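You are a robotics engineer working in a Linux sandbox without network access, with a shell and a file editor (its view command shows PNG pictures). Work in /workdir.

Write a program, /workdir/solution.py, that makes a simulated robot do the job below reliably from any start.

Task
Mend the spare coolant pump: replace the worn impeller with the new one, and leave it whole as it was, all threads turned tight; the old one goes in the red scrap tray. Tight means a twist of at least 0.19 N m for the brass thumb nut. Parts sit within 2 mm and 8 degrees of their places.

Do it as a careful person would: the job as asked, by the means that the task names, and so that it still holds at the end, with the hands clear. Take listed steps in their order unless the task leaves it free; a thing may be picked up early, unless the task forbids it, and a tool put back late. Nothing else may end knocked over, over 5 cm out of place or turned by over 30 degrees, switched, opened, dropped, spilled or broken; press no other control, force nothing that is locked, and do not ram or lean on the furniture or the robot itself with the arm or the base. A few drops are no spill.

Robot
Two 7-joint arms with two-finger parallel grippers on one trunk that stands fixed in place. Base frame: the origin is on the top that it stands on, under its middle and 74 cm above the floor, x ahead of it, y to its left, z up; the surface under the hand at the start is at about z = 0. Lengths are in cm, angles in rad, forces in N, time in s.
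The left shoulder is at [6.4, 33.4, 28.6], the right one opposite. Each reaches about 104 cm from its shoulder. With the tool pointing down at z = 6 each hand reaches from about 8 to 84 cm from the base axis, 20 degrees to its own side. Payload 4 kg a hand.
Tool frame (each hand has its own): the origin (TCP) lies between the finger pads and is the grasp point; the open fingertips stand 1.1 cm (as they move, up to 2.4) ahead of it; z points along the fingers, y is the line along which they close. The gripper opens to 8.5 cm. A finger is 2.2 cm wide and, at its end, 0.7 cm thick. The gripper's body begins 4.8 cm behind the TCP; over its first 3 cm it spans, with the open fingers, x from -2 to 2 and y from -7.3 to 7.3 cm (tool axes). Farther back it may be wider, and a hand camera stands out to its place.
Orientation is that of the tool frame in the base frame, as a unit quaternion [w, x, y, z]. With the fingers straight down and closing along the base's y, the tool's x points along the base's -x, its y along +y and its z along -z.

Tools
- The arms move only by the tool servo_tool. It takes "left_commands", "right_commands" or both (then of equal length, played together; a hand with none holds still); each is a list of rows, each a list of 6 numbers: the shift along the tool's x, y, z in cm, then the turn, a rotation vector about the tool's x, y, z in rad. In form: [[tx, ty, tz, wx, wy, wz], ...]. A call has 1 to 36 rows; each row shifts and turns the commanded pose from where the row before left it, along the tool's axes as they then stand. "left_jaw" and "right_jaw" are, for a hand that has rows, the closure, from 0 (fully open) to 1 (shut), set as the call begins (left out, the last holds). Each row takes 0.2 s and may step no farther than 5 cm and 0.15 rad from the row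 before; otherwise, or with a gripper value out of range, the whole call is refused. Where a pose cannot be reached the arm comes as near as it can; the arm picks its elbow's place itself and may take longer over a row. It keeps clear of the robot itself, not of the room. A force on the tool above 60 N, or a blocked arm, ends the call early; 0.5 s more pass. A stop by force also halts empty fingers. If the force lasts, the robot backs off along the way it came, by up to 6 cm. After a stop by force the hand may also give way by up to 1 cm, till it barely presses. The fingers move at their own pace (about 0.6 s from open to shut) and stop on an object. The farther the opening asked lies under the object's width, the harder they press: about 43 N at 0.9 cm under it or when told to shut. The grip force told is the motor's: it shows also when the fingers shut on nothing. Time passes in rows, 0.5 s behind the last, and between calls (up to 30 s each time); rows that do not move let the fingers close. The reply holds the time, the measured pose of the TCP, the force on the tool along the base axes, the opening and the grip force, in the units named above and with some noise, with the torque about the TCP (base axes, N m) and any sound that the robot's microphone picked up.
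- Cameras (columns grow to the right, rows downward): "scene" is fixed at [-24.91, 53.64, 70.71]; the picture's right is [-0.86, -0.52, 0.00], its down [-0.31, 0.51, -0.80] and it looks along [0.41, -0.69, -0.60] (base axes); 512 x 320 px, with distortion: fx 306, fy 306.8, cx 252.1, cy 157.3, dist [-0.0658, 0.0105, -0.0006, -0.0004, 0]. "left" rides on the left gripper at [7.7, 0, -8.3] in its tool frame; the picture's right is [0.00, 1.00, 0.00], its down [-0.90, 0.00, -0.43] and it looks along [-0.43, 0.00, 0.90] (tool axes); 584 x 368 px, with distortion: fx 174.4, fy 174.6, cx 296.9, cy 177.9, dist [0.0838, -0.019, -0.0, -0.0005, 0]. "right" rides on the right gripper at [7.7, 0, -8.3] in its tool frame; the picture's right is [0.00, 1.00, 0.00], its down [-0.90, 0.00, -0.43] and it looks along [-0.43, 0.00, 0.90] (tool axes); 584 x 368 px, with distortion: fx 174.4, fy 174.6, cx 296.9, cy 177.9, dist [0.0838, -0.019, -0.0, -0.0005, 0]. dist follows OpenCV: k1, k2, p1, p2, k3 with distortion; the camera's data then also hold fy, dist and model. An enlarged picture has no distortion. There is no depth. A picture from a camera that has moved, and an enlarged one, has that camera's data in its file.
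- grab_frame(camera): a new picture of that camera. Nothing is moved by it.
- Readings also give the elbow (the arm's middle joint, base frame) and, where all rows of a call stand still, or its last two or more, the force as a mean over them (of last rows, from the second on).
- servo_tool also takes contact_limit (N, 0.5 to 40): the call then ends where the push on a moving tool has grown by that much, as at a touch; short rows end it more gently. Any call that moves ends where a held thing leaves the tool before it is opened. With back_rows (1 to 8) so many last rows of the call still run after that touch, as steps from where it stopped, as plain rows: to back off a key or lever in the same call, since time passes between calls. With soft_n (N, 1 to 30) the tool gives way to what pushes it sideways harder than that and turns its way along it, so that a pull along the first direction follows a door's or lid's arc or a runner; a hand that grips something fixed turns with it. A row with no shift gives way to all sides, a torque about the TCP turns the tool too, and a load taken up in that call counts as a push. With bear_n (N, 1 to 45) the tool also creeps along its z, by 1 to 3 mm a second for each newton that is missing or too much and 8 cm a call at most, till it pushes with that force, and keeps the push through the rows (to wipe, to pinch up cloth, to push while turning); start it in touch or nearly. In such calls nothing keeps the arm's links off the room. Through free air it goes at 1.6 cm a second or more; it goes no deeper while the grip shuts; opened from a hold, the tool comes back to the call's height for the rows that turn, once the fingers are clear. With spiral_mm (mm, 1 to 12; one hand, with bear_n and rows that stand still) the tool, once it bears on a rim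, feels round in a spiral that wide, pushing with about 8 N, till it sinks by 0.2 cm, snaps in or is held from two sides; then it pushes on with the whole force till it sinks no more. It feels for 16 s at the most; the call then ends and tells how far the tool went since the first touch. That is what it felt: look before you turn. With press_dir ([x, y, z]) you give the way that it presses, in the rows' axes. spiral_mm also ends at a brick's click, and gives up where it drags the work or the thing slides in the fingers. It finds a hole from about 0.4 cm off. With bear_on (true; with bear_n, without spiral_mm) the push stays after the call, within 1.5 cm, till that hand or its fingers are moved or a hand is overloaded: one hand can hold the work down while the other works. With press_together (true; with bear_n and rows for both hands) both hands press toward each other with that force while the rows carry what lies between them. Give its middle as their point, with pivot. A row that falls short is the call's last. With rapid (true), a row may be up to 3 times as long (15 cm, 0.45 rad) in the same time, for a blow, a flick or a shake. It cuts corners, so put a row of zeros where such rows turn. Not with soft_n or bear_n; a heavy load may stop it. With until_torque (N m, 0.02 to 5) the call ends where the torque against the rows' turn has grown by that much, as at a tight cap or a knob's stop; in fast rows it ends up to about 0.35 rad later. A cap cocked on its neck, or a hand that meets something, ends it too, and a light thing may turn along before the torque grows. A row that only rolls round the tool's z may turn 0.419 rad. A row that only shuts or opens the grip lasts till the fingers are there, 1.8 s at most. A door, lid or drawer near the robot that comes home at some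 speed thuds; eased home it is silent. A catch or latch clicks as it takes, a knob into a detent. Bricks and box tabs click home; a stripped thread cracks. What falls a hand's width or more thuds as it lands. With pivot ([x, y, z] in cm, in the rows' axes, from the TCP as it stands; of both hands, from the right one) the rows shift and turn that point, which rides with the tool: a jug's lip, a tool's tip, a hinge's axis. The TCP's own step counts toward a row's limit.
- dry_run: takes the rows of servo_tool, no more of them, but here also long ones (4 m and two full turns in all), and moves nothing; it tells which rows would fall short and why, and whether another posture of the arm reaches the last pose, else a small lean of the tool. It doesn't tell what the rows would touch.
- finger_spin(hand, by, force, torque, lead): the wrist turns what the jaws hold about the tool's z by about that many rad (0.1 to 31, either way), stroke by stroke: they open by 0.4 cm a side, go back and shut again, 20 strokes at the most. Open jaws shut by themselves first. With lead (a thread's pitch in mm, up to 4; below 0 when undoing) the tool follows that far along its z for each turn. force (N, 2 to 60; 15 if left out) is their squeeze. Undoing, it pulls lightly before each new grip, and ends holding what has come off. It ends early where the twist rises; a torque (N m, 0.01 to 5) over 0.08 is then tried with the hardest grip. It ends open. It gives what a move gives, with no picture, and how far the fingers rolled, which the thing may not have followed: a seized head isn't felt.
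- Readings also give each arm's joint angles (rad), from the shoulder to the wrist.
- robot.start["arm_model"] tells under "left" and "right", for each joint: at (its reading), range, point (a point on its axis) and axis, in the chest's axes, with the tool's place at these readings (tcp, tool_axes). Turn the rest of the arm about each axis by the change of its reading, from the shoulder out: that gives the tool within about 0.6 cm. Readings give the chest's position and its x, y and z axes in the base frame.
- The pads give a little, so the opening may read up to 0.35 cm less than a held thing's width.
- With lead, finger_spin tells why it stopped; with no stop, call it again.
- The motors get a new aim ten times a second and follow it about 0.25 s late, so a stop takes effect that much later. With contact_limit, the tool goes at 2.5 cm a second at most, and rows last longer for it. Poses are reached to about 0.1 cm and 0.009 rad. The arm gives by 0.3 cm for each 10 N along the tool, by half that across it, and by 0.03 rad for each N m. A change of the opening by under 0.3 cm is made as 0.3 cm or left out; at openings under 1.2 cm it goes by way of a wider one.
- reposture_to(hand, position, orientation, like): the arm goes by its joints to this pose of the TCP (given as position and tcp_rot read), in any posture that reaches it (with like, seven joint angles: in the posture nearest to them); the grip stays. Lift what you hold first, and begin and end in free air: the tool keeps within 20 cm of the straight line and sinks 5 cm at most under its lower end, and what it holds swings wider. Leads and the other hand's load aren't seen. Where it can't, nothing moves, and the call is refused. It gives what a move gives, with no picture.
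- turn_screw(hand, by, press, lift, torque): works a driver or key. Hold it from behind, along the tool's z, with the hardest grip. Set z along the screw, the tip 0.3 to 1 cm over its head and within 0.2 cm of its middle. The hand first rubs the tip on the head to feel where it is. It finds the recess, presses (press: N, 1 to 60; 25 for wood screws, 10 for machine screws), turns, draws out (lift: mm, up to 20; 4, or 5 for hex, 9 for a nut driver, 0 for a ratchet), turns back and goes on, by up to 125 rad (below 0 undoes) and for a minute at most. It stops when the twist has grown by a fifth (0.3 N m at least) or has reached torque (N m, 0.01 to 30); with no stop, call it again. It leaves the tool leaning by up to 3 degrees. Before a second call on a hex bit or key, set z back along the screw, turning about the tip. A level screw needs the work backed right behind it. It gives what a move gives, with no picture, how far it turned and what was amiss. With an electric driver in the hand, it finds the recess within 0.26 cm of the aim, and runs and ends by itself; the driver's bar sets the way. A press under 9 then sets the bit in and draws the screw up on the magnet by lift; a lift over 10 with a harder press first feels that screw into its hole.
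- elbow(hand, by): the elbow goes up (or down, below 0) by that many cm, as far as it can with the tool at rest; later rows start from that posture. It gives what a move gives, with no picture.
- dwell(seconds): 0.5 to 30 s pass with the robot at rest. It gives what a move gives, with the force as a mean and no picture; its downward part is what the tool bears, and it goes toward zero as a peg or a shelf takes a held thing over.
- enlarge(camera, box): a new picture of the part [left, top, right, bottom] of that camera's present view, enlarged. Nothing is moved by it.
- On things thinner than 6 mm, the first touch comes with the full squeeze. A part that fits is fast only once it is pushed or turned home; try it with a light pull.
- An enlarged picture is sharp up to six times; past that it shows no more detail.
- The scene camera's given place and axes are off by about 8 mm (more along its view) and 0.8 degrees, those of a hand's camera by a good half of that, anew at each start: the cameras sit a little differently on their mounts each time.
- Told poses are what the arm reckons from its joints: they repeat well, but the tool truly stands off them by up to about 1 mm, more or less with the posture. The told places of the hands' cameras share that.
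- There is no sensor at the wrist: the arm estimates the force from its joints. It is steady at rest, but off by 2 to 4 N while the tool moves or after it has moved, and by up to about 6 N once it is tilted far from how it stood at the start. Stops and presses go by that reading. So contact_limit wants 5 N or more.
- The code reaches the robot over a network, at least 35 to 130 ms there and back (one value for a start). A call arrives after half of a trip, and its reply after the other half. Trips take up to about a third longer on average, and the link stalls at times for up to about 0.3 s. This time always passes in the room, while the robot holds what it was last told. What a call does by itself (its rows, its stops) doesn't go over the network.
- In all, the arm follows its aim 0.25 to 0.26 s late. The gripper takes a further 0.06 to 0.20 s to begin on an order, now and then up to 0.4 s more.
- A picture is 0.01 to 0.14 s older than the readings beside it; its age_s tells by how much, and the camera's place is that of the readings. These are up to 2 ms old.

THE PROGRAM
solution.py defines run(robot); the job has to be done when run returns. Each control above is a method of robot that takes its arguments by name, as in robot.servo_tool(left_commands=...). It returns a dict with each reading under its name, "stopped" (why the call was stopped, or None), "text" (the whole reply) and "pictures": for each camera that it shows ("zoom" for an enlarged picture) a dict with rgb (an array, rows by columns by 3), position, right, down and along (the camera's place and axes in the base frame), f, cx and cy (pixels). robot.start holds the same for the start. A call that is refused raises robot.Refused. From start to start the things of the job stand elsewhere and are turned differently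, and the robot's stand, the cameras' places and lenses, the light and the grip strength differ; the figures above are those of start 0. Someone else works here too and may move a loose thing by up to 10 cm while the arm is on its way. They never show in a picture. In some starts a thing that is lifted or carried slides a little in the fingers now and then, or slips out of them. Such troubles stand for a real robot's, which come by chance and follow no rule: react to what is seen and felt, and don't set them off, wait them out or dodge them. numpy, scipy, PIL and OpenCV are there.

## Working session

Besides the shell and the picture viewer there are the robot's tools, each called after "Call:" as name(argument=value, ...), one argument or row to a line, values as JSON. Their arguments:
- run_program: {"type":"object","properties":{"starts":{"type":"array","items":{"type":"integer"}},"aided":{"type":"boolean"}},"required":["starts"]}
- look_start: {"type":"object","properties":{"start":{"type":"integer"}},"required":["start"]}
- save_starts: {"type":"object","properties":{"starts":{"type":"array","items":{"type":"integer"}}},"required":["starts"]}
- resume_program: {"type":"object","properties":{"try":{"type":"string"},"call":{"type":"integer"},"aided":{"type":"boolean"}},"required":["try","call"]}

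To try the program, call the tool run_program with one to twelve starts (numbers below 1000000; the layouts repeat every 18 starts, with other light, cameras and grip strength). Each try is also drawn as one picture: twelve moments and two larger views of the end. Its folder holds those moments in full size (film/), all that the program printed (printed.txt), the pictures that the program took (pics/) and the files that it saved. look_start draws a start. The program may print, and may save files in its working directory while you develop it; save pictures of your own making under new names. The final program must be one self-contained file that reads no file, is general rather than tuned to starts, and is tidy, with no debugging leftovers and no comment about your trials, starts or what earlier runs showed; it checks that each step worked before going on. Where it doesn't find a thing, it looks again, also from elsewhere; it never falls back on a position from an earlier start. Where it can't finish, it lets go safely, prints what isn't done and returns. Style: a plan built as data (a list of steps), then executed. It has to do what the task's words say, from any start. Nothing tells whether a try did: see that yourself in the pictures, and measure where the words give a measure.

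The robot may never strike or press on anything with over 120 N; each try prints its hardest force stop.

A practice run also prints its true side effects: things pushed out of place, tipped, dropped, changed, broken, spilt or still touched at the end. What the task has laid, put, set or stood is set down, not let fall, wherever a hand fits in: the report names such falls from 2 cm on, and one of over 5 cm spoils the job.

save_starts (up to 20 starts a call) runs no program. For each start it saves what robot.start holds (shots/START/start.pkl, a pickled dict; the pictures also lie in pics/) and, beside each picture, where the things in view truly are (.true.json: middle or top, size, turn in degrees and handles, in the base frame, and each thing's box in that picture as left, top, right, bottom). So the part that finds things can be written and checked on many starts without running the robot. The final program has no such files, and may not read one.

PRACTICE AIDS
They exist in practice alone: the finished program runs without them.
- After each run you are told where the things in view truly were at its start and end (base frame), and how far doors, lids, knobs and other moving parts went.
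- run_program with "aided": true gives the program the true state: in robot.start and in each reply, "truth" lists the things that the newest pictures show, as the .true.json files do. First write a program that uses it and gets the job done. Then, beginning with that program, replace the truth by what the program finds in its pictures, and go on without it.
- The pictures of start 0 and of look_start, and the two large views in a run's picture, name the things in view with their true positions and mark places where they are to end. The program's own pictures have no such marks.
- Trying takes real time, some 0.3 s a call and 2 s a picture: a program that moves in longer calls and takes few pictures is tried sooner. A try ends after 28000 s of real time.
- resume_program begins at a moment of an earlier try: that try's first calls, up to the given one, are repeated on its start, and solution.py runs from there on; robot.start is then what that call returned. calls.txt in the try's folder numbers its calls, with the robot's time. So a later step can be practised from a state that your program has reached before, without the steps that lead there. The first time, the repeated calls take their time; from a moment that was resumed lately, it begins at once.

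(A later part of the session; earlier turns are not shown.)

```bash
cd /workdir && cat dev/wrap.py && cat dev/inject.py && cat dev/build.py && wc -l src/*.py
```

```text
# ======== dev wrapper (not part of the final program)
import pickle, base64, zlib, traceback, time
np.set_printoptions(precision=2, suppress=True, linewidth=200)
LOG=[]
def log(*a): LOG.append(' '.join(str(x) for x in a))
def ps(p): return 'None' if p is None else f'{p.p} y{p.yaw/DEG:.1f} t{min(p.tilt,np.pi-p.tilt)/DEG:.1f}'
class Shim:
    def __init__(s, robot, start, n=0):
        s._r=robot; s.start=start; s.Refused=robot.Refused; s.truth=[]; s.n=n; s.t=0; s.pics=[]; s.job=None
    def __getattr__(s,n):
        f=getattr(s._r,n)
        def g(**k):
            try: r=f(**k)
            except s.Refused as e:
                s.n+=1; log(f'  #{s.n} {n} REFUSED',str(e)[:200]); raise
            s.n+=1; s.t=r.get('clock',s.t); h=k.get('hand') or ('left' if 'left_commands' in k else 'right' if 'right_commands' in k else s.job.arm.hand)
            if r.get('truth'): s.truth=r['truth']
            if n=='dry_run':
                if 'fall short' in r['text']: log(f'  #{s.n} dry',len(k[h+'_commands']),r['text'][-170:])
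            elif n in('enlarge','grab_frame'):
                A=s.job.arm; s.pics.append((s.n,n,A.pose.p,A.pose.R,A.mount.p,A.mount.R,A.gap,s.truth)); log(f'  #{s.n} {n} pic{len(s.pics)-1}')
            elif n!='dwell':
                w,x,y,z=r[h+'_tcp_rot']; P=Pose(r[h+'_position'],Rotation.from_quat([x,y,z,w]).as_matrix())
                ex=[l[:110] for l in r['text'].split('\n') if not l.startswith(('left','right','chest','clock','head'))]
                log(f'  #{s.n} t{s.t} {n[:5]} {h[0]}',len(k.get(h+'_commands',[])),ps(P),'F',np.array(r[h+'_ft_force']),'g',r[h+'_finger_gap'],round(r[h+'_finger_force']),'e%.0f'%r[h+'_elbow'][2],ex or '')
            return r
        return g
TN={'near nut':'brass thumb nut','far nut':'brass thumb nut','cover':'pump cover','cap':'white shaft cap'}
def tr(job,name): return [(t.get('centre',t.get('top')),t['yaw'],t.get('tilt')) for t in job.arm.robot.truth if t['name']==TN.get(name,name)]
def after(cls,name,fn):
    f=getattr(cls,name)
    def g(s,*a,**k):
        r=f(s,*a,**k); fn(s,r,*a); return r
    setattr(cls,name,g)
_locate=locate
def locate(v,e,g,*a):
    r=_locate(v,e,g,*a); log('    locate',getattr(e,'__name__','?'),ps(r[0]),'sup %.2f'%r[1],'d',r[0].p-g[0].p); return r
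after(Workplace,'examine',lambda s,r,p,pl:log('    examine',p.name,pl,'->',r and f'{r([0,0,p.height/2])} t{r.tilt/DEG:.0f} b{bearing(r.R[:,2])/DEG:.0f}','true',tr(s,p.name)))
after(Workplace,'inspect',lambda s,r,p,*a:log('    inspect',p.name,ps(r),'true',tr(s,p.name)))
after(Job,'measure_load',lambda s,r:log('    held',ps(s.held),'true',tr(s,s.load.name)))
after(Workplace,'calibrate',lambda s,r:log('    calib',ps(s.pump),s.arm.mount.p,'true',tr(s,'cover'),'strangers',len(s.strangers)))
_print=print
def print(*a): _print(*a); log('!!',*a)
def freeze(job,k):
    R=job.arm.robot
    def enc(v):
        if isinstance(v,Pose): return ('Pose',v.p,v.R)
        return v
    st={k_:v for k_,v in R.start.items() if k_!='pictures'}; st['pictures']={c:dict(p,rgb=np.zeros_like(p['rgb'])) for c,p in R.start['pictures'].items()}
    D=lambda o,skip:{a:enc(v) for a,v in vars(o).items() if a not in skip}
    return zlib.compress(pickle.dumps(dict(k=k,n=R.n,start=st,hand=job.arm.hand,arms=[D(a,('robot','picture')) for a in job.arms],bench=D(job.bench,('cells',)),
        parts={n:dict(pose=enc(p.pose),lost=p.lost,tumbled=p.tumbled) for n,p in job.parts.items()},job=D(job,('arms','arm','other','parts','bench','load','robot','dice')))))
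def run(robot):
    k0=0
    if RESUME:
        S=pickle.loads(zlib.decompress(base64.b64decode(RESUME))); R=Shim(robot,S['start'],S['n']); job=Job(R); k0=S['k']
        def put(o,d):
            for a,v in d.items(): setattr(o,a,Pose(*v[1:]) if isinstance(v,tuple) and v and isinstance(v[0],str) and v[0]=='Pose' else v)
        for a,d in zip(job.arms,S['arms']): put(a,d)
        job.arm,job.other=sorted(job.arms,key=lambda a:a.hand!=S['hand']); put(job.bench,S['bench']); put(job,S['job'])
        for n,d in S['parts'].items(): put(job.parts[n],d)
    else:
        R=Shim(robot,robot.start); job=Job(R)
    R.job=job
    try:
        if 'prelude' in globals(): prelude(job)
        for k in range(k0,min(STOP,len(PLAN))):
            open(f'state{k}.bin','wb').write(freeze(job,k)); log(f'== step {k} {PLAN[k][0]} at call {R.n} t {R.t} cpu {time.process_time():.0f}')
            if not carry_out(job,*PLAN[k]): print('GAVE UP at',k); break
        else:
            open(f'state{STOP}.bin','wb').write(freeze(job,STOP)); print('done')
    except Exception: print(traceback.format_exc()[-600:])
    open('log.txt','w').write('\n'.join(LOG)+'\n'); pickle.dump(R.pics,open('pics.pkl','wb'))

def prelude(job):
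    """practice only: drop the load at random moments, mostly over the pump"""
    rng=np.random.default_rng(int(np.asarray(job.arm.robot._r.start['pictures']['scene']['rgb'],np.int64).sum())+SALT)
    plain=job.move; left=[DROPS]
    def move(*poses,**o):
        if job.load and len(poses)>3 and left[0] and job.failures==0 and not job.load.tumbled and rng.random()<RATE.get(job.load.name,.4):
            path=[job.arm.pose,*poses]
            fine=[(k,between(a,b,s)) for k,(a,b) in enumerate(zip(path,path[1:])) for s in np.arange(0,1,1/max(1,length(a.p-b.p)))]
            fine=[f for f in fine if length(((f[1]*job.held).p-job.pump.p)[:2])<7.5]
            if fine:
                k,P=fine[rng.integers(len(fine))]; left[0]-=1
                plain(*poses[:k],P,**o); L=job.arm.pose*job.held
                print('INJECT',job.load.name,np.round(job.pump.inverse()(L.p),1))
                job.arm.move(*poses[k:k+2],gap=job.load.width+1.0); job.arm.set_gap(0); job.check_load()
        return plain(*poses,**o)
    job.move=move
DROPS=3; SALT=0; RATE={'cover':.12}
"""build.py final | dev [stop] | resume RUN STEP [stop] [prelude.py]"""
import sys,glob,base64,pickle,zlib
src=''.join(open(f).read() for f in sorted(glob.glob('/workdir/src/*.py')))
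a=sys.argv[1:]
pre=''.join(open(x).read() for x in a if x.endswith('.py')); a=[x for x in a if not x.endswith('.py')]
if a[0]=='dev': src+=f'\nRESUME=None;STOP={a[1] if len(a)>1 else 99}\n'+open('/workdir/dev/wrap.py').read()+pre
if a[0]=='resume':
    b=open(glob.glob(f'/workdir/runs/{a[1]}/**/state{a[2]}.bin',recursive=True)[0],'rb').read()
    print('call',pickle.loads(zlib.decompress(b))['n'])
    src+=f'\nRESUME={base64.b64encode(b)!r};STOP={a[3] if len(a)>3 else 99}\n'+open('/workdir/dev/wrap.py').read()+pre
compile(src,'solution.py','exec'); open('/workdir/solution.py','w').write(src)
   98 src/a_head.py
  188 src/b_parts.py
  211 src/c_vision.py
  180 src/d_arm.py
  101 src/e_bench.py
  273 src/f_place.py
  403 src/g_job.py
   44 src/h_plan.py
 1498 total
```

```bash
cd /workdir && cat src/a_head.py src/b_parts.py src/c_vision.py
```

```text
"""Replace the impeller of the spare coolant pump.

One arm does the work while the other stands clear. Its hand camera is calibrated on the pump,
and every part is located by fitting a model of its edges to enlarged pictures: before it is
gripped, in the fingers, and after it is let go. Lengths are in cm, angles in rad, forces in N.
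"""
import re
from contextlib import suppress
from dataclasses import dataclass
from typing import Callable

import cv2
import numpy as np
from scipy.optimize import least_squares
from scipy.spatial.transform import Rotation

UP = np.array([0.0, 0.0, 1.0])
DEG = np.pi / 180


class Trouble(Exception):
    """A step did not work."""


class OutOfReach(Trouble):
    """The arm has no clear way to a place."""


# ---------------------------------------------------------------------------------- geometry

def turn(vector):
    return Rotation.from_rotvec(vector).as_matrix()


def turn_vector(matrix):
    return Rotation.from_matrix(matrix).as_rotvec()


def wrap(angle, period=2 * np.pi):
    return (angle + period / 2) % period - period / 2


def bearing(vector):
    return np.arctan2(vector[1], vector[0])


def heading(angle):
    return np.stack([np.cos(angle), np.sin(angle), np.zeros_like(angle)], -1)


def length(vectors):
    return np.linalg.norm(vectors, axis=-1)


class Pose:
    """A place p and axes R in the base frame."""

    def __init__(self, p, R=np.eye(3)):
        self.p, self.R = np.array(p, float), np.array(R, float)

    def __call__(self, points):
        return np.asarray(points, float) @ self.R.T + self.p

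    def __mul__(self, other):
        return Pose(self(other.p), self.R @ other.R)

    def inverse(self):
        return Pose(-self.R.T @ self.p, self.R.T)

    def shifted(self, shift):
        return Pose(self.p + shift, self.R)

    def at_height(self, z):
        return Pose([self.p[0], self.p[1], z], self.R)

    def swung(self, angle, about=None):
        """This pose turned about the vertical through a point, by default its own place."""
        about = self.p if about is None else about
        spin = turn(angle * UP)
        return Pose(about + spin @ (self.p - about), spin @ self.R)

    @property
    def yaw(self):
        return bearing(self.R[:, 0])

    @property
    def tilt(self):
        return np.arccos(np.clip(self.R[2, 2], -1, 1))


def upright(p, yaw=0.0):
    return Pose(p, turn(yaw * UP))


def tool_axes(yaw, lean=0.0):
    """Fingers down, camera toward yaw; lean moves the wrist toward the camera's side."""
    return turn(yaw * UP) @ turn([0, lean, 0]) @ np.diag([1.0, -1.0, -1.0])


# ------------------------------------------------------------------------------------- parts
# An edge model lists points and tangents, in the part's frame, of the edges seen from an eye.
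# A part's origin is the middle of its underside; the pump's x axis runs through its studs.

STUD_OFFSET, STUD_TOP, PIN_TOP = 5.8, 13.4, 12.8
IMPELLER_SEAT, COVER_SEAT, NUT_SEAT, CAP_SEAT = 9.3, 10.9, 11.72, 11.9
PITCH, THREAD_TURNS = 0.1, 6.0
TOPPLED = 60 * DEG
TRAY_HALF, TRAY_FLOOR, TRAY_RIM = np.array([7.5, 6.0, 0.0]), 0.4, 3.0


def ring(radius, z, count, x=0.0, y=0.0, near=None, far=None):
    """A level circle, or its arc that is near to or far from an eye."""
    out = heading((np.arange(count) + 0.5) * 2 * np.pi / count)
    for eye, sign, least in ((near, 1, 0.3), (far, -1, -0.3)):
        if eye is not None:
            out = out[sign * out @ heading(bearing(eye - [x, y, 0])) > least]
    return np.hstack([radius * out + [x, y, z], np.cross(UP, out)])


def square(half, z, count):
    sides = []
    for out in heading(np.arange(4) * np.pi / 2):
        along = np.cross(UP, out)
        sides += [np.r_[half * (out + t * along) + z * UP, along]
                  for t in np.linspace(-0.8, 0.8, count)]
    return np.array(sides)


def flange_outline(z):
    """The rounded rhomb that the cover and the pump's top share."""
    slant = np.arccos((4.2 - 1.3) / STUD_OFFSET)
    out = heading(np.r_[np.linspace(0.1, slant, 5), [slant] * 6, np.linspace(slant, 1.5, 4)])
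    blend = np.r_[[0.0] * 5, np.linspace(0.15, 0.85, 6), [1.0] * 4][:, None]
    quarter = np.hstack([(1 - blend) * [STUD_OFFSET, 0, 0] + (1.3 + 2.9 * blend) * out + z * UP,
                         np.cross(UP, out)])
    return np.vstack([quarter * [a, b, 1, a, b, 1] for a in (-1, 1) for b in (-1, 1)])


def placed(edges, eye, x, z):
    return edges(eye - [x, 0, z]) + [x, 0, z, 0, 0, 0]


def nut_edges(eye):
    return np.vstack([ring(1.17, 1.49, 64, far=eye), ring(1.18, 0.41, 64, near=eye),
                      ring(0.32, 1.46, 20)])


def cap_edges(eye):
    return np.vstack([ring(0.6, 1.4, 24), ring(0.8, 1.2, 36), ring(0.8, 0.0, 60, near=eye)])


def strainer_edges(eye):
    middles = np.vstack([1.3 * heading(np.arange(12) * np.pi / 6),
                         0.6 * heading(np.arange(4) * np.pi / 2)])
    return np.vstack([ring(0.2, 3.6, 8, x, y) for x, y, _ in middles])


def cover_edges(eye):
    holes = [ring(0.32, 0.72, 14, x) for x in (-STUD_OFFSET, STUD_OFFSET)]
    return np.vstack([strainer_edges(eye), flange_outline(0.77)] + holes)


def impeller_edges(eye):
    return np.vstack([ring(1.06, 2.6, 40), square(0.57, 2.6, 5), square(0.465, 2.5, 9),
                      ring(2.8, 0.05, 72, near=eye)])


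def closed_pump_edges(eye):
    nuts = [placed(nut_edges, eye, x, NUT_SEAT)[:-20] for x in (-STUD_OFFSET, STUD_OFFSET)]
    return np.vstack([placed(strainer_edges, eye, 0, COVER_SEAT)] + nuts)


def pump_outline(eye):
    nuts = [ring(1.17, NUT_SEAT + 1.49, 24, x) for x in (-STUD_OFFSET, STUD_OFFSET)]
    return np.vstack([flange_outline(COVER_SEAT + 0.77)] + nuts)


def tray_edges(eye):
    return square(TRAY_HALF, TRAY_RIM, 20)


def turned(rings, walls):
    """The edge model, from any side, of rings (radius, z) and cylinders (radius, z, z)."""
    def edges(eye):
        found = [ring(radius, z, int(16 + 20 * radius)) for radius, z in rings]
        for radius, low, high in walls:
            if length(eye[:2]) > 3 * radius:
                sides = bearing(eye) + np.arccos(radius / length(eye[:2])) * np.array([1, -1])
                found += [np.r_[radius * out + z * UP, UP]
                          for out in heading(sides) for z in np.arange(low + 0.1, high, 0.15)]
        found = np.vstack(found)
        sight = found[:, :3] + np.geomspace(0.003, 0.3, 14)[:, None, None] * (eye - found[:, :3])
        out, z = length(sight[..., :2]) + 0.02, sight[..., 2]
        hidden = [(out < radius) & (z > low + 0.04) & (z < high - 0.04)
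                  for radius, low, high in walls]
        return found[~np.any(hidden, (0, 1))]
    return edges


@dataclass(eq=False)
class Part:
    name: str
    colour: str
    edges: Callable       # as seen from above
    outline: Callable     # as seen from any side
    discs: tuple          # (x, radius, top) of cylinders that cover it
    period: float         # the turn after which it looks the same; 0 if it is round
    neck: float           # its width where it is gripped,
    hold: float           # and the height of the fingertips there
    waist: float          # where it is gripped once it has toppled
    seat: tuple           # its place on the pump
    entry: float          # the height at which it meets the pin or the studs
    pose: Pose = None
    lost: bool = True     # it has to be looked for,
    tumbled: bool = False  # and may lie any way up

    @property
    def radius(self):
        return max(abs(x) + radius for x, radius, _ in self.discs)

    @property
    def breadth(self):
        return max(radius for _, radius, _ in self.discs)

    @property
    def height(self):
        return max(top for *_, top in self.discs)

    @property
    def toppled(self):
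        return self.pose.tilt > TOPPLED

    @property
    def width(self):
        return 2 * self.radius if self.toppled else self.neck

    @property
    def opening(self):
        return self.width + 1.3

    def corners(self, pose, margin):
        x, y = self.radius + margin, self.breadth + margin
        return pose(box((-x, x), (-y, y), (0, self.height)))

    def resting(self, place, axes):
        """Its pose with these axes when it touches the level of a place under its middle."""
        level, slope = axes[2, 2], length(axes[2, :2])
        rise = abs(level) * self.height / 2 + slope * self.breadth
        return Pose(place + rise * UP - axes[:, 2] * self.height / 2, axes)

    def grip(self, yaw, lean=0.0, pose=None):
        """The tool's pose for a grip; a leaning hand grips with the lower corners of its pads."""
        pose, axes = pose or self.pose, tool_axes(yaw, lean)
        up, corner = pose.R[:, 2], pose(self.hold * UP)
        if pose.tilt > TOPPLED:
            depth = self.resting(np.zeros(3), pose.R)(self.waist * UP)[2] - 0.3
            up, corner = UP, pose(self.waist * UP) - min(depth, 0.6 * self.radius, 1.0) * UP
        slope = -axes[:, 0] @ up
        middle = corner + PAD * (1 - abs(slope)) * abs(slope) * up
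        return Pose(middle - axes @ [PAD * slope, 0, fingertip(self.width)], axes)


def pump_parts():
    def nut(name, x):
        outline = turned([(1.17, 1.49), (1.18, 0.41), (0.32, 1.46), (0.9, 0), (0.32, 0.03)],
                         [(1.18, 0.41, 1.49), (0.9, 0, 0.41)])
        return Part(name, "brass", nut_edges, outline, ((0, 1.2, 1.5),), period=0,
                    neck=2.4, hold=0.4, waist=0.9, seat=(x, 0, NUT_SEAT), entry=STUD_TOP)

    def impeller(name, colour):
        outline = turned([(1.06, 2.6), (2.8, 0.05)], [(1.1, 1.7, 2.6), (2.7, 0, 1.3)])
        return Part(name, colour, impeller_edges, outline, ((0, 2.8, 1.5), (0, 1.1, 2.6)),
                    period=np.pi / 2, neck=2.2, hold=1.72, waist=0.1,
                    seat=(0, 0, IMPELLER_SEAT), entry=PIN_TOP)

    rhomb = [(side * x, radius, 0.8) for x, radius in ((5.8, 1.4), (3.5, 2.6)) for side in (-1, 1)]
    cover = Part("cover", "grey", cover_edges, turned([(1.9, 3.6), (1.9, 0.8)], [(1.9, 0.8, 3.6)]),
                 (*rhomb, (0, 4.2, 0.8), (0, 1.9, 3.6)), period=np.pi,
                 neck=3.8, hold=1.3, waist=2.2, seat=(0, 0, COVER_SEAT), entry=STUD_TOP)
    cap = Part("cap", "white", cap_edges,
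               turned([(0.6, 1.4), (0.8, 1.2), (0.8, 0), (0.36, 0.03)], [(0.8, 0, 1.25)]),
               ((0, 0.8, 1.4),), period=0,
               neck=1.6, hold=0.32, waist=0.6, seat=(0, 0, CAP_SEAT), entry=PIN_TOP)
    parts = [nut("near nut", -STUD_OFFSET), nut("far nut", STUD_OFFSET), cover, cap,
             impeller("worn impeller", "brown"), impeller("new impeller", "brass")]
    return {part.name: part for part in parts}

# ------------------------------------------------------------------------------------ vision

class Lens:
    """The geometry of a picture that is taken from the pose camera."""

    def __init__(self, picture, camera):
        self.camera = camera
        self.focal = np.array([picture["f"], picture.get("fy", picture["f"])])
        self.middle = np.array([picture["cx"], picture["cy"]])
        self.bend = np.array(picture.get("dist", [0, 0]))[:2]
        self.size = np.array(np.shape(picture["rgb"])[1::-1])

    def stretch(self, flat):
        r2 = np.minimum((flat ** 2).sum(-1, keepdims=True), 4.5)
        return 1 + self.bend[0] * r2 + self.bend[1] * r2 ** 2

    def project(self, points):
        local = (np.asarray(points, float) - self.camera.p) @ self.camera.R
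        flat = local[..., :2] / np.maximum(local[..., 2:], 0.05)
        return flat * self.stretch(flat) * self.focal + self.middle

    def pixels_per_cm(self, point):
        return self.focal[0] / max((point - self.camera.p) @ self.camera.R[:, 2], 1.0)

    def on_level(self, pixels, z):
        """Where the rays through these pixels meet the height z."""
        bent = flat = (np.asarray(pixels, float) - self.middle) / self.focal
        for _ in range(8):
            flat = bent / self.stretch(flat)
        rays = flat @ self.camera.R[:, :2].T + self.camera.R[:, 2]
        return self.camera.p + rays * (z - self.camera.p[2]) / np.minimum(rays[..., 2:], -0.05)


class View(Lens):
    """A hand camera's picture, without the part of it that the gripper hides."""

    def __init__(self, picture, tool, mount, gap):
        super().__init__(picture, tool * mount)
        self.tool, self.rgb = tool, np.asarray(picture["rgb"])
        self.open = np.ones(self.rgb.shape[:2], np.uint8)
        for corners in finger_boxes(gap):
            self.blank(self.open, tool(corners))
        sharp, soft = (cv2.GaussianBlur(np.float32(self.rgb), (0, 0), s) for s in (0.9, 4.0))
        opponents = np.float32([[0.33, 1, 0.5], [0.33, -1, 0.5], [0.33, 0, -1]])
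        self.slopes = [cv2.Sobel(sharp, -1, *d, scale=0.125) / (soft + 20) @ opponents
                       for d in ((1, 0), (0, 1))]

    @staticmethod
    def sample(image, pixels):
        grid = np.float32(pixels).reshape(-1, pixels.shape[-2], 2)
        values = cv2.remap(image, grid, None, cv2.INTER_LINEAR)
        return values.reshape(pixels.shape[:-1] + image.shape[2:])

    def shows(self, pixels):
        return self.sample(np.float32(self.open), pixels) > 0.99

    def trace(self, edges, pose):
        """A model's edge points in view, with their pixels and their normals in the picture."""
        model = edges(pose.inverse()(self.camera.p))
        pixels = self.project(pose(model[:, :3]))
        along = self.project(pose(model[:, :3] + 0.01 * model[:, 3:])) - pixels
        normals = along[:, ::-1] * [1, -1] / (length(along)[:, None] + 1e-9)
        return model[:, :3], pixels, normals

    def contrast(self, pixels, normals):
        """How strong an edge with these normals is at these pixels."""
        du, dv = (self.sample(slope, pixels) for slope in self.slopes)
        nu, nv = normals[..., :1], normals[..., 1:]
        return np.maximum(length(du * nu + dv * nv) - 0.7 * length(du * nv - dv * nu), 0)

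    def edge_maps(self, blur):
        """For each of twelve directions, how surely such an edge passes near each pixel."""
        du, dv = self.slopes
        near, maps = np.ones((int(blur / 2 + 0.5) * 2 + 1,) * 2, np.uint8), []
        for nu, nv, _ in heading(np.arange(12) * np.pi / 12).astype(np.float32):
            strength = length(du * nu + dv * nv) - 1.5 * length(du * nv - dv * nu)
            strength = np.tanh(np.maximum(strength, 0) / 0.02) * self.open
            maps.append(np.pad(cv2.dilate(strength, near), 1))
        return np.array(maps)

    def scores(self, maps, edges, pose, shifts):
        points, _, normals = self.trace(edges, pose)
        bins = np.round(bearing(normals.T) * 12 / np.pi).astype(int) % 12
        pixels = self.project(pose(points) + shifts[:, None])
        pixels = np.clip(np.round(pixels) + 1, 0, self.size + 1).astype(int)
        return maps[bins, pixels[..., 1], pixels[..., 0]].mean(1)

    def match(self, edges, pose, span):
        """For each edge point in view, the picture's edge within span pixels and its weight."""
        points, pixels, normals = self.trace(edges, pose)
        seen = self.shows(pixels)
        seen[0] |= not seen.any()
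        points, pixels, normals = points[seen], pixels[seen], normals[seen]
        offsets = np.arange(-span - 0.5, span + 0.6, 0.5)
        profile = self.contrast(pixels[:, None] + offsets[:, None] * normals[:, None],
                                normals[:, None])
        before, here, after = profile[:, :-2], profile[:, 1:-1], profile[:, 2:]
        merit = np.tanh(here / 0.03) * (here >= before) * (here > after)
        rows = np.arange(len(points))
        best = rows, (merit * np.exp(-0.5 * (offsets[1:-1] / span) ** 2)).argmax(1)
        bend = np.minimum(before[best] - 2 * here[best] + after[best], -1e-6)
        offset = offsets[1:-1][best[1]] + np.clip((before[best] - after[best]) / (4 * bend), -1, 1)
        weight = np.clip((here[best] - 0.004) / 0.01, 0, 1) * (merit[best] > 0)
        return points, pixels + offset[:, None] * normals, normals, weight, seen.mean()

    def misfit(self, matches, pose):
        points, pixels, normals = matches[:3]
        return ((self.project(pose(points)) - pixels) * normals).sum(1)

    def chroma(self):
        tone = np.log(cv2.GaussianBlur(np.float32(self.rgb), (0, 0), 0.9) + 4)
        return tone[..., :2] - tone[..., 1:]

    def colours(self, wood):
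        """Masks of the colours that matter, judged against the bench's wood."""
        red, yellow = np.moveaxis(self.chroma() - wood, -1, 0)
        masks = {"wood": (np.abs(red) < 0.07) & (yellow > -0.1) & (yellow < 0.13),
                 "brass": (yellow > 0.2) & (red > -0.12) & (red < 0.4),
                 "red": (red > 0.33) & (yellow < 0.2),
                 "green": (red < -0.19) & (yellow > -0.1),
                 "grey": (yellow < -0.1) & (red < 0),
                 "brown": (red > 0.06) & (red < 0.33) & (yellow < 0.05)}
        light = self.rgb[..., 1] > 0.8 * np.median(np.append(self.rgb[masks["wood"], 1], 128))
        masks["white"] = masks["grey"] & light
        return {name: mask & (self.open > 0) for name, mask in masks.items()}

    def blobs(self, mask, z):
        """Middle (at the height z) and area in square cm of each patch of a mask."""
        _, _, stats, middles = cv2.connectedComponentsWithStats(np.uint8(mask))
        places = self.on_level(middles[1:], z)
        return [(place, count / self.pixels_per_cm(place) ** 2)
                for place, count in zip(places, stats[1:, cv2.CC_STAT_AREA])]


    def clear_of(self, solids, margin):
        """A mask of the open pixels that none of the solids hides."""
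        mask, rim = self.open.copy(), heading(np.arange(12) * np.pi / 6)
        for ax, ay, bx, by, radius, top in solids:
            ends = box([0], [0], np.linspace(0, min(top, self.camera.p[2] - 3), 5))
            ends = np.vstack([ends + [ax, ay, 0], ends + [bx, by, 0]])
            self.blank(mask, (ends[:, None] + (radius + margin) * rim).reshape(-1, 3))
        return mask

    def blank(self, mask, points):
        cv2.fillConvexPoly(mask, cv2.convexHull(np.int32(self.project(points))), 0)


def search(views, edges, guesses, reach, step, keep=3):
    """The poses that match the views best among all level shifts of the guesses."""
    maps = [view.edge_maps(view.pixels_per_cm(guesses[0].p) * step) for view in views]
    ticks = np.arange(-reach, reach + step / 2, step)
    shifts, found = box(ticks, ticks, [0]), []
    for guess in guesses:
        scores = sum(view.scores(m, edges, guess, shifts) for view, m in zip(views, maps))
        for _ in range(3):
            best = scores.argmax()
            found.append((scores[best], guess.shifted(shifts[best])))
            scores[length(shifts - shifts[best]) < 2.5 * step] = 0
    return [pose for _, pose in sorted(found, key=lambda f: -f[0])[:keep]]


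def refine(views, edges, guess, slack):
    """Fit a pose to the views; slack is how far it may be off, along and about its own axes.

    Returns the pose and the share of the model's edges that the pictures confirm.
    """
    def posed(x):
        return guess * Pose(x[:3] * slack[:3], turn(x[3:] * slack[3:]))

    x = np.zeros(6)
    for progress in np.linspace(0, 1, 7):
        rows, support = [], 0
        for view in views:
            wide = max(3.0, 0.1 * view.pixels_per_cm(guess.p))
            span = wide ** (1 - progress) * 2.0 ** progress
            *matches, weight, share = view.match(edges, posed(x), span)
            error = view.misfit(matches, posed(x))
            slopes = [(view.misfit(matches, posed(x + 0.01 * e)) - error) / 0.01 for e in np.eye(6)]
            rows.append(np.array([error, weight, 0 * error + 0.35 * span, *slopes]))
            support += (weight * (np.abs(error) < max(1, 0.3 * wide))).mean() * min(1, share / 0.55)
        error, weight, scale, *slopes = np.hstack(rows)
        slopes, change = np.array(slopes), np.zeros(6)
        for _ in range(4):
            pull = slopes * weight / (1 + ((error + change @ slopes) / scale) ** 2)
            change = -np.linalg.solve(pull @ slopes.T + 2 * np.eye(6), pull @ error + 2 * x)
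        x = x + change
    return posed(x), support / len(views)


def locate(views, edges, guesses, reach, slack):
    rough = search(views, edges, guesses, reach, max(0.08, reach / 22))
    return max((refine(views, edges, pose, slack) for pose in rough), key=lambda fit: fit[1])


def any_way_up(views, part, middles):
    """Locate a part in any attitude, with its middle near one of these places."""
    attitudes = [turn(tilt * heading(side)) for tilt in np.arange(0, 181, 15) * DEG
                 for side in np.linspace(0, 2 * np.pi, int(22 * np.sin(tilt)) + 2)[1:]]
    guesses = [Pose(middle - axes[:, 2] * part.height / 2, axes)
               for axes in attitudes for middle in middles]
    reach, slack = 0.5 + 0.4 * part.radius, (1, 1, 1, 0.3, 0.3, 0.05)
    fits = [refine(views, part.outline, pose, slack)
            for pose in search(views, part.outline, guesses, reach, reach / 8, keep=20)]
    sunk = [pose([0 * UP, part.height * UP])[:, 2].min() < -0.15 for pose, _ in fits]
    pose, _ = fits[np.argmax([support - 0.15 * low for (_, support), low in zip(fits, sunk)])]
    if part.period and pose.tilt < TOPPLED:
        guesses = [pose * upright([0, 0, 0], yaw) for yaw in np.arange(0, part.period, 0.04)]
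        pose, _ = locate(views, part.edges, guesses, 0.16, slack)
        return refine(views, part.edges, pose, slack)
    return refine(views, part.outline, pose, slack)
```

```bash
cd /workdir && cat src/d_arm.py src/e_bench.py
```

```text
# -------------------------------------------------------------------------------------- arms

UPPER_ARM, FOREARM, WRIST_TO_TCP = 42.1, 31.4, 31.0
FULL_GAP, PAD = 8.5, 1.1
MOST_ROWS = 36


def box(xs, ys, zs):
    return np.array([[x, y, z] for x in xs for y in ys for z in zs], float)


def fingertip(gap):
    """How far the fingertips stand ahead of the TCP."""
    return 2.38 - 1.2 * (abs(gap) / FULL_GAP) ** 2.5


def finger_boxes(gap):
    """Corners, in the tool's frame, of boxes round what the camera sees of the gripper."""
    tip, half = fingertip(gap), gap / 2
    boxes = [box((-2, 2.2), (-4.5, 4.5), (-6, -4.5))]
    for side in ([1, 1, 1], [1, -1, 1]):
        boxes += [box((-1.15, 1.15), (half - 0.03, half + 1.3), (tip - 3.9, tip)) * side,
                  box((-2, 2), (half - 0.3, half + 3.4), (tip - 5.5, tip - 3.5)) * side,
                  box((-2, 2), (half / 2 - 0.5, 7.4), (-6, tip - 5)) * side]
    return boxes


def hand_spheres(gap):
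    """Middles and radii, in the tool's frame, of spheres that fill the hand and its camera."""
    tip, half = fingertip(gap), gap / 2
    paired = [(x, half + 0.35, tip - h, 0.4) for x in (-0.75, 0, 0.75) for h in (0.4, 1.1)]
    paired += [(0, half + 0.4, 0.1, 1.1), (0, half + 1.5, -2.4, 1.7), (0, 5, -7, 1.6),
               (0, half / 2 + 3.2, -4.6, 1.6), (0, 2, -7.5, 2.5), (5.5, 2.5, -15, 2.2)]
    single = [(-3.8, 0, -9.3, 2.0), (-3.8, 0, -11.2, 2.0), (8, 0, -9.8, 2.0), (5.5, 0, -15, 2.2),
              (0, 0, -WRIST_TO_TCP, 5.2)] + [(0, 0, -h, 3.9) for h in (12, 16, 20, 24, 28)]
    return np.vstack([paired, np.multiply(paired, [1, -1, 1, 1]), single])


def row_between(start, end):
    step = start.inverse() * end
    return [float(v) for v in np.r_[step.p, turn_vector(step.R)]]


def between(start, end, share):
    return Pose(start.p + share * (end.p - start.p),
                start.R @ turn(share * turn_vector(start.R.T @ end.R)))


class Arm:
    def __init__(self, robot, hand):
        self.robot, self.hand = robot, hand
        self.model = robot.start["arm_model"][hand]
        self.chest = Pose(robot.start["chest position"], np.transpose(robot.start["chest axes"]))
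        self.shoulder = self.chest(self.model["point"][0][:2] + self.model["point"][1][2:])
        self.read(robot.start)
        self.aim, self.facing = self.pose, np.inf
        self.picture = robot.start["pictures"][hand]
        axes = np.column_stack([self.picture[k] for k in ("right", "down", "along")])
        self.mount = self.pose.inverse() * Pose(self.picture["position"], axes)

    def read(self, reply):
        w, x, y, z = reply[f"{self.hand}_tcp_rot"]
        self.pose = Pose(reply[f"{self.hand}_position"], Rotation.from_quat([x, y, z, w]).as_matrix())
        self.gap = reply[f"{self.hand}_finger_gap"]
        self.force = np.array(reply[f"{self.hand}_ft_force"])
        self.twist = reply[f"{self.hand}_ft_torque"][2]
        self.joints = np.array(reply[f"{self.hand}_joint angles"])
        return reply

    def rest(self):
        self.read(self.robot.dwell(seconds=0.5))

    def move(self, *poses, step=3.5, twist=0.14, gap=None, wait=0, **options):
        """Go through poses, after wait rows at rest; returns why it was stopped, or None."""
        scatter = length(self.aim.p - self.pose.p) < 0.35
        path = [between(self.pose, self.aim, 0.5 * scatter)] * (wait + 1)
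        for end in poses:
            start = path[-1]
            whole = row_between(start, end)
            count = int(max(length(whole[:3]) / step, length(whole[3:]) / twist)) + 1
            path += [between(start, end, (k + 1) / count) for k in range(count)]
        rows = [row_between(a, b) for a, b in zip(path, path[1:])]
        if gap is not None:
            options[f"{self.hand}_jaw"] = float(np.clip(1 - gap / FULL_GAP, 0, 1))
        for first in range(0, len(rows), MOST_ROWS):
            options[f"{self.hand}_commands"] = rows[first:first + MOST_ROWS]
            stopped = self.read(self.robot.servo_tool(**options))["stopped"]
            if stopped:
                self.aim = self.pose
                return stopped
        self.aim = path[-1]
        return None

    def set_gap(self, gap):
        self.move(gap=gap, wait=1)

    def can_follow(self, poses):
        """How many of these poses the arm gets to before it would fall short."""
        rows = [row_between(a, b) for a, b in zip([self.pose, *poses], poses)]
        text = self.robot.dry_run(**{f"{self.hand}_commands": rows})["text"]
        short = re.search(r"fall short: rows? (\d+)", text)
        return int(short.group(1)) - 1 if short else len(poses)

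    def outward(self, pose):
        return bearing(pose([0, 0, -WRIST_TO_TCP]) - self.shoulder)

    def roll(self, pose):
        """How far the last joint is from the middle of its range."""
        return wrap(pose.yaw - self.outward(pose))

    def sweep(self, corners):
        """Poses along a way, turning so that the last joint never has to pass its stop."""
        way = corners[:1]
        for start, end in zip(corners, corners[1:]):
            swing = self.roll(end) - self.roll(start) + wrap(self.outward(end) - self.outward(start))
            count = int(max(length(end.p - start.p) / 3.4, abs(swing) / 0.13)) + 1
            way += [between(start, end.swung(-swing), share).swung(share * swing)
                    for share in np.arange(1, count + 1) / count]
        return way

    def spheres(self, pose, gap):
        """Spheres that fill hand and forearm at a pose, or None if it is out of reach."""
        wrist = pose([0, 0, -WRIST_TO_TCP])
        span = length(wrist - self.shoulder)
        off_the_walls = -22 < wrist[0] < 50 and abs(wrist[1]) < 52
        if not (25.5 < span < 71.5 and off_the_walls and abs(self.roll(pose)) < 2.8):
            return None
        rise = (np.arcsin((wrist[2] - self.shoulder[2]) / span)
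                + np.arccos((UPPER_ARM ** 2 + span ** 2 - FOREARM ** 2) / (2 * UPPER_ARM * span)))
        upper_arm = np.cos(rise) * heading(self.outward(pose)) + np.sin(rise) * UP
        elbow = self.shoulder + UPPER_ARM * upper_arm
        if (wrist - elbow) @ pose.R[:, 2] < FOREARM * np.cos(1.95):
            return None
        hand = hand_spheres(gap)
        forearm = [np.r_[wrist + share * (elbow - wrist), 4.6] for share in (0.2, 0.4, 0.6, 0.8)]
        return np.vstack([np.column_stack([pose(hand[:, :3]), hand[:, 3]]), forearm])

    def pose_at(self, joints):
        pose = self.chest
        for axis, point, change in zip(self.model["axis"], self.model["point"],
                                       joints - np.array(self.model["at"])):
            spin = turn(np.array(axis) * change)
            pose = pose * Pose(point - spin @ point, spin)
        return pose * Pose(self.model["tcp"], np.transpose(self.model["tool_axes"]))

    def facing_for(self, point):
        side = np.sign(self.shoulder[1])
        return side * np.clip(side * bearing(point - self.shoulder), -1.9, 1.0)

    def stand_clear(self, point):
        """Raise the hand, with the shoulder's narrow side to a point and the arm leaning from it."""
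        sign, side = self.model["axis"][0][2], np.sign(self.shoulder[1])
        facing = self.facing = self.facing_for(point)
        goal = np.array([sign * facing, -0.25, sign * (facing - 0.2 * side), 0.65, 0, 1.9,
                         self.joints[6]])
        for share in (1.0, 0.5, 1.0, 0.3, 0.5, 1.0):
            if np.abs(goal - self.joints).max() < 0.25:
                break
            joints = self.joints + share * (goal - self.joints)
            pose = self.pose_at(joints)
            x, y, z, w = Rotation.from_matrix(pose.R).as_quat().tolist()
            with suppress(self.robot.Refused):
                self.read(self.robot.reposture_to(hand=self.hand, position=pose.p.tolist(),
                                                  orientation=[w, x, y, z], like=joints.tolist()))

    def look_wide(self):
        picture = self.robot.grab_frame(camera=self.hand)["pictures"][self.hand]
        return View(picture, self.pose, self.mount, self.gap)

    def look_at(self, points):
        """An enlarged picture, taken at rest, that holds these points."""
        self.rest()
        lens = Lens(self.picture, self.pose * self.mount)
        pixels = lens.project(points)
        half = lens.size / 2 * np.clip((np.ptp(pixels, axis=0) / lens.size).max(), 1 / 6, 0.9)
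        middle = np.clip((pixels.min(0) + pixels.max(0)) / 2, half, lens.size - half)
        frame = [int(round(v)) for v in np.r_[middle - half, middle + half]]
        picture = self.robot.enlarge(camera=self.hand, box=frame)["pictures"]["zoom"]
        return View(picture, self.pose, self.mount, self.gap)

# ------------------------------------------------------------------------------------- bench
# A solid is an upright prism round a level line: its two ends, a radius and the top's height.

def solid(start, end, radius, top):
    return [start[0], start[1], end[0], end[1], radius, top]


def fence(pose, half, radius, top):
    corners = pose(np.multiply([[1, 1, 0], [-1, 1, 0], [-1, -1, 0], [1, -1, 0]], half))
    return [solid(a, b, radius, top) for a, b in zip(corners, np.roll(corners, 1, 0))]


def pump_solids(pump):
    """The bare pump: flange, outlet, shaft pin, studs and base plate."""
    bars = (((STUD_OFFSET, 0, 0), 1.4), ((3.5, 0, 0), 2.6), ((0, 0, 0), 4.5), ((0, 6, 0), 1.1))
    pins = ((-STUD_OFFSET, STUD_TOP), (0, PIN_TOP), (STUD_OFFSET, STUD_TOP))
    return ([solid(pump(end), pump(np.negative(end)), radius, COVER_SEAT) for end, radius in bars]
            + [solid(pump([x, 0, 0]), pump([x, 0, 0]), 0.3, top) for x, top in pins]
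            + fence(pump, [5.2, 5.2, 0], 1.3, 1.4))


def part_solids(part, pose):
    tops = [(pose([x, 0, top]), radius) for x, radius, top in part.discs]
    return [solid(top, top, radius, top[2]) for top, radius in tops]


def robot_solids(arms):
    foot = [solid((-10, 0), (5, 0), 3.2, 10.6), solid((0, 0), (0, 0), 5.5, 8)]
    mast = [solid((1 - 0.24 * z, 0), (1 - 0.24 * z, 0), 2.2, z + 6) for z in range(10, 70, 8)]
    return foot + mast + [solid(arm.shoulder, arm.shoulder, 4.8, 45) for arm in arms]


def level_distances(points, solids):
    solids = np.asarray(solids, float)
    line = solids[:, 2:4] - solids[:, :2]
    offset = points[..., None, :2] - solids[:, :2]
    share = np.clip((offset * line).sum(-1) / ((line ** 2).sum(-1) + 1e-9), 0, 1)
    return length(offset - share[..., None] * line) - solids[:, 4]


def clearance(spheres, solids):
    """The least distance between any of the spheres and any of the solids."""
    if not solids:
        return np.inf
    aside = level_distances(spheres, solids)
    above = spheres[:, 2:3] - np.asarray(solids)[:, 5]
    distance = (np.hypot(np.maximum(aside, 0), np.maximum(above, 0))
                + np.minimum(np.maximum(aside, above), 0))
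    return (distance - spheres[:, 3:]).min()


class BenchMap:
    """Which cells of the bench top were last seen as bare wood."""
    CELL = 0.5

    def __init__(self):
        self.cells = np.stack(np.meshgrid(np.arange(-30, 60, self.CELL), np.arange(-75, 75, self.CELL),
                                          0.0, indexing="ij"), -1)[:, :, 0]
        self.bare = np.zeros(self.cells.shape[:2], bool)
        self.covered = np.zeros_like(self.bare)
        self.top = np.zeros_like(self.bare)
        self.wood = None

    def index(self, points):
        steps = np.round((points[..., :2] - self.cells[0, 0, :2]) / self.CELL).astype(int)
        return tuple(np.moveaxis(np.clip(steps, 0, np.array(self.bare.shape) - 1), -1, 0))

    def depth(self, mask):
        """How far each cell lies inside a mask."""
        return cv2.distanceTransform(np.pad(np.uint8(mask), 1), cv2.DIST_L2, 5)[1:-1, 1:-1] * self.CELL

    def update(self, view, solids, load=None):
        """Take in a wide picture, leaving out what known solids or the hand's load hide."""
        in_sight = cv2.erode(view.open, np.ones((9, 9), np.uint8)) & view.clear_of(solids, 0.7)
        if load is not None:
            view.blank(in_sight, load)
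        pixels = view.project(self.cells)
        steep = length(self.cells - view.camera.p) < 2.2 * view.camera.p[2]
        seen = (view.sample(np.float32(in_sight), pixels) > 0.99) & steep
        known = self.bare if self.bare.any() else length(self.cells - [12, 0, 0]) < 18
        if (seen & known).sum() > 200:
            self.wood = np.median(view.sample(view.chroma(), pixels)[seen & known], axis=0)
        wood = cv2.medianBlur(np.uint8(view.colours(self.wood)["wood"]), 3)
        wood = view.sample(np.float32(wood), pixels) > 0.5
        self.bare = np.where(seen, wood, self.bare)
        self.covered = np.where(seen, ~wood, self.covered)
        count, labels = cv2.connectedComponents(np.uint8(self.depth(self.bare) > 1.6))
        wide = np.isin(labels, [k for k in range(1, count) if (labels == k).sum() > 150])
        wide = self.bare & (self.depth(~wide) < 2.2)
        if wide.any():
            outline = cv2.convexHull(cv2.findNonZero(np.uint8(wide | self.top)))
            self.top = cv2.fillConvexPoly(np.uint8(self.top), outline, 1) > 0

    def strangers(self, known):
        """Solids over large things on the bench that are none of the known ones."""
        inside = self.depth((self.depth(~(self.covered & self.top)) < 1.2) & self.top)
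        cells, inside = self.cells[::4, ::4], inside[::4, ::4]
        found = (inside > 4) & (inside < 8) & (level_distances(cells, known).min(-1) > 6.5)
        return [solid(cell, cell, deep, min(27, 5 * deep))
                for cell, deep in zip(cells[found], inside[found])]
```

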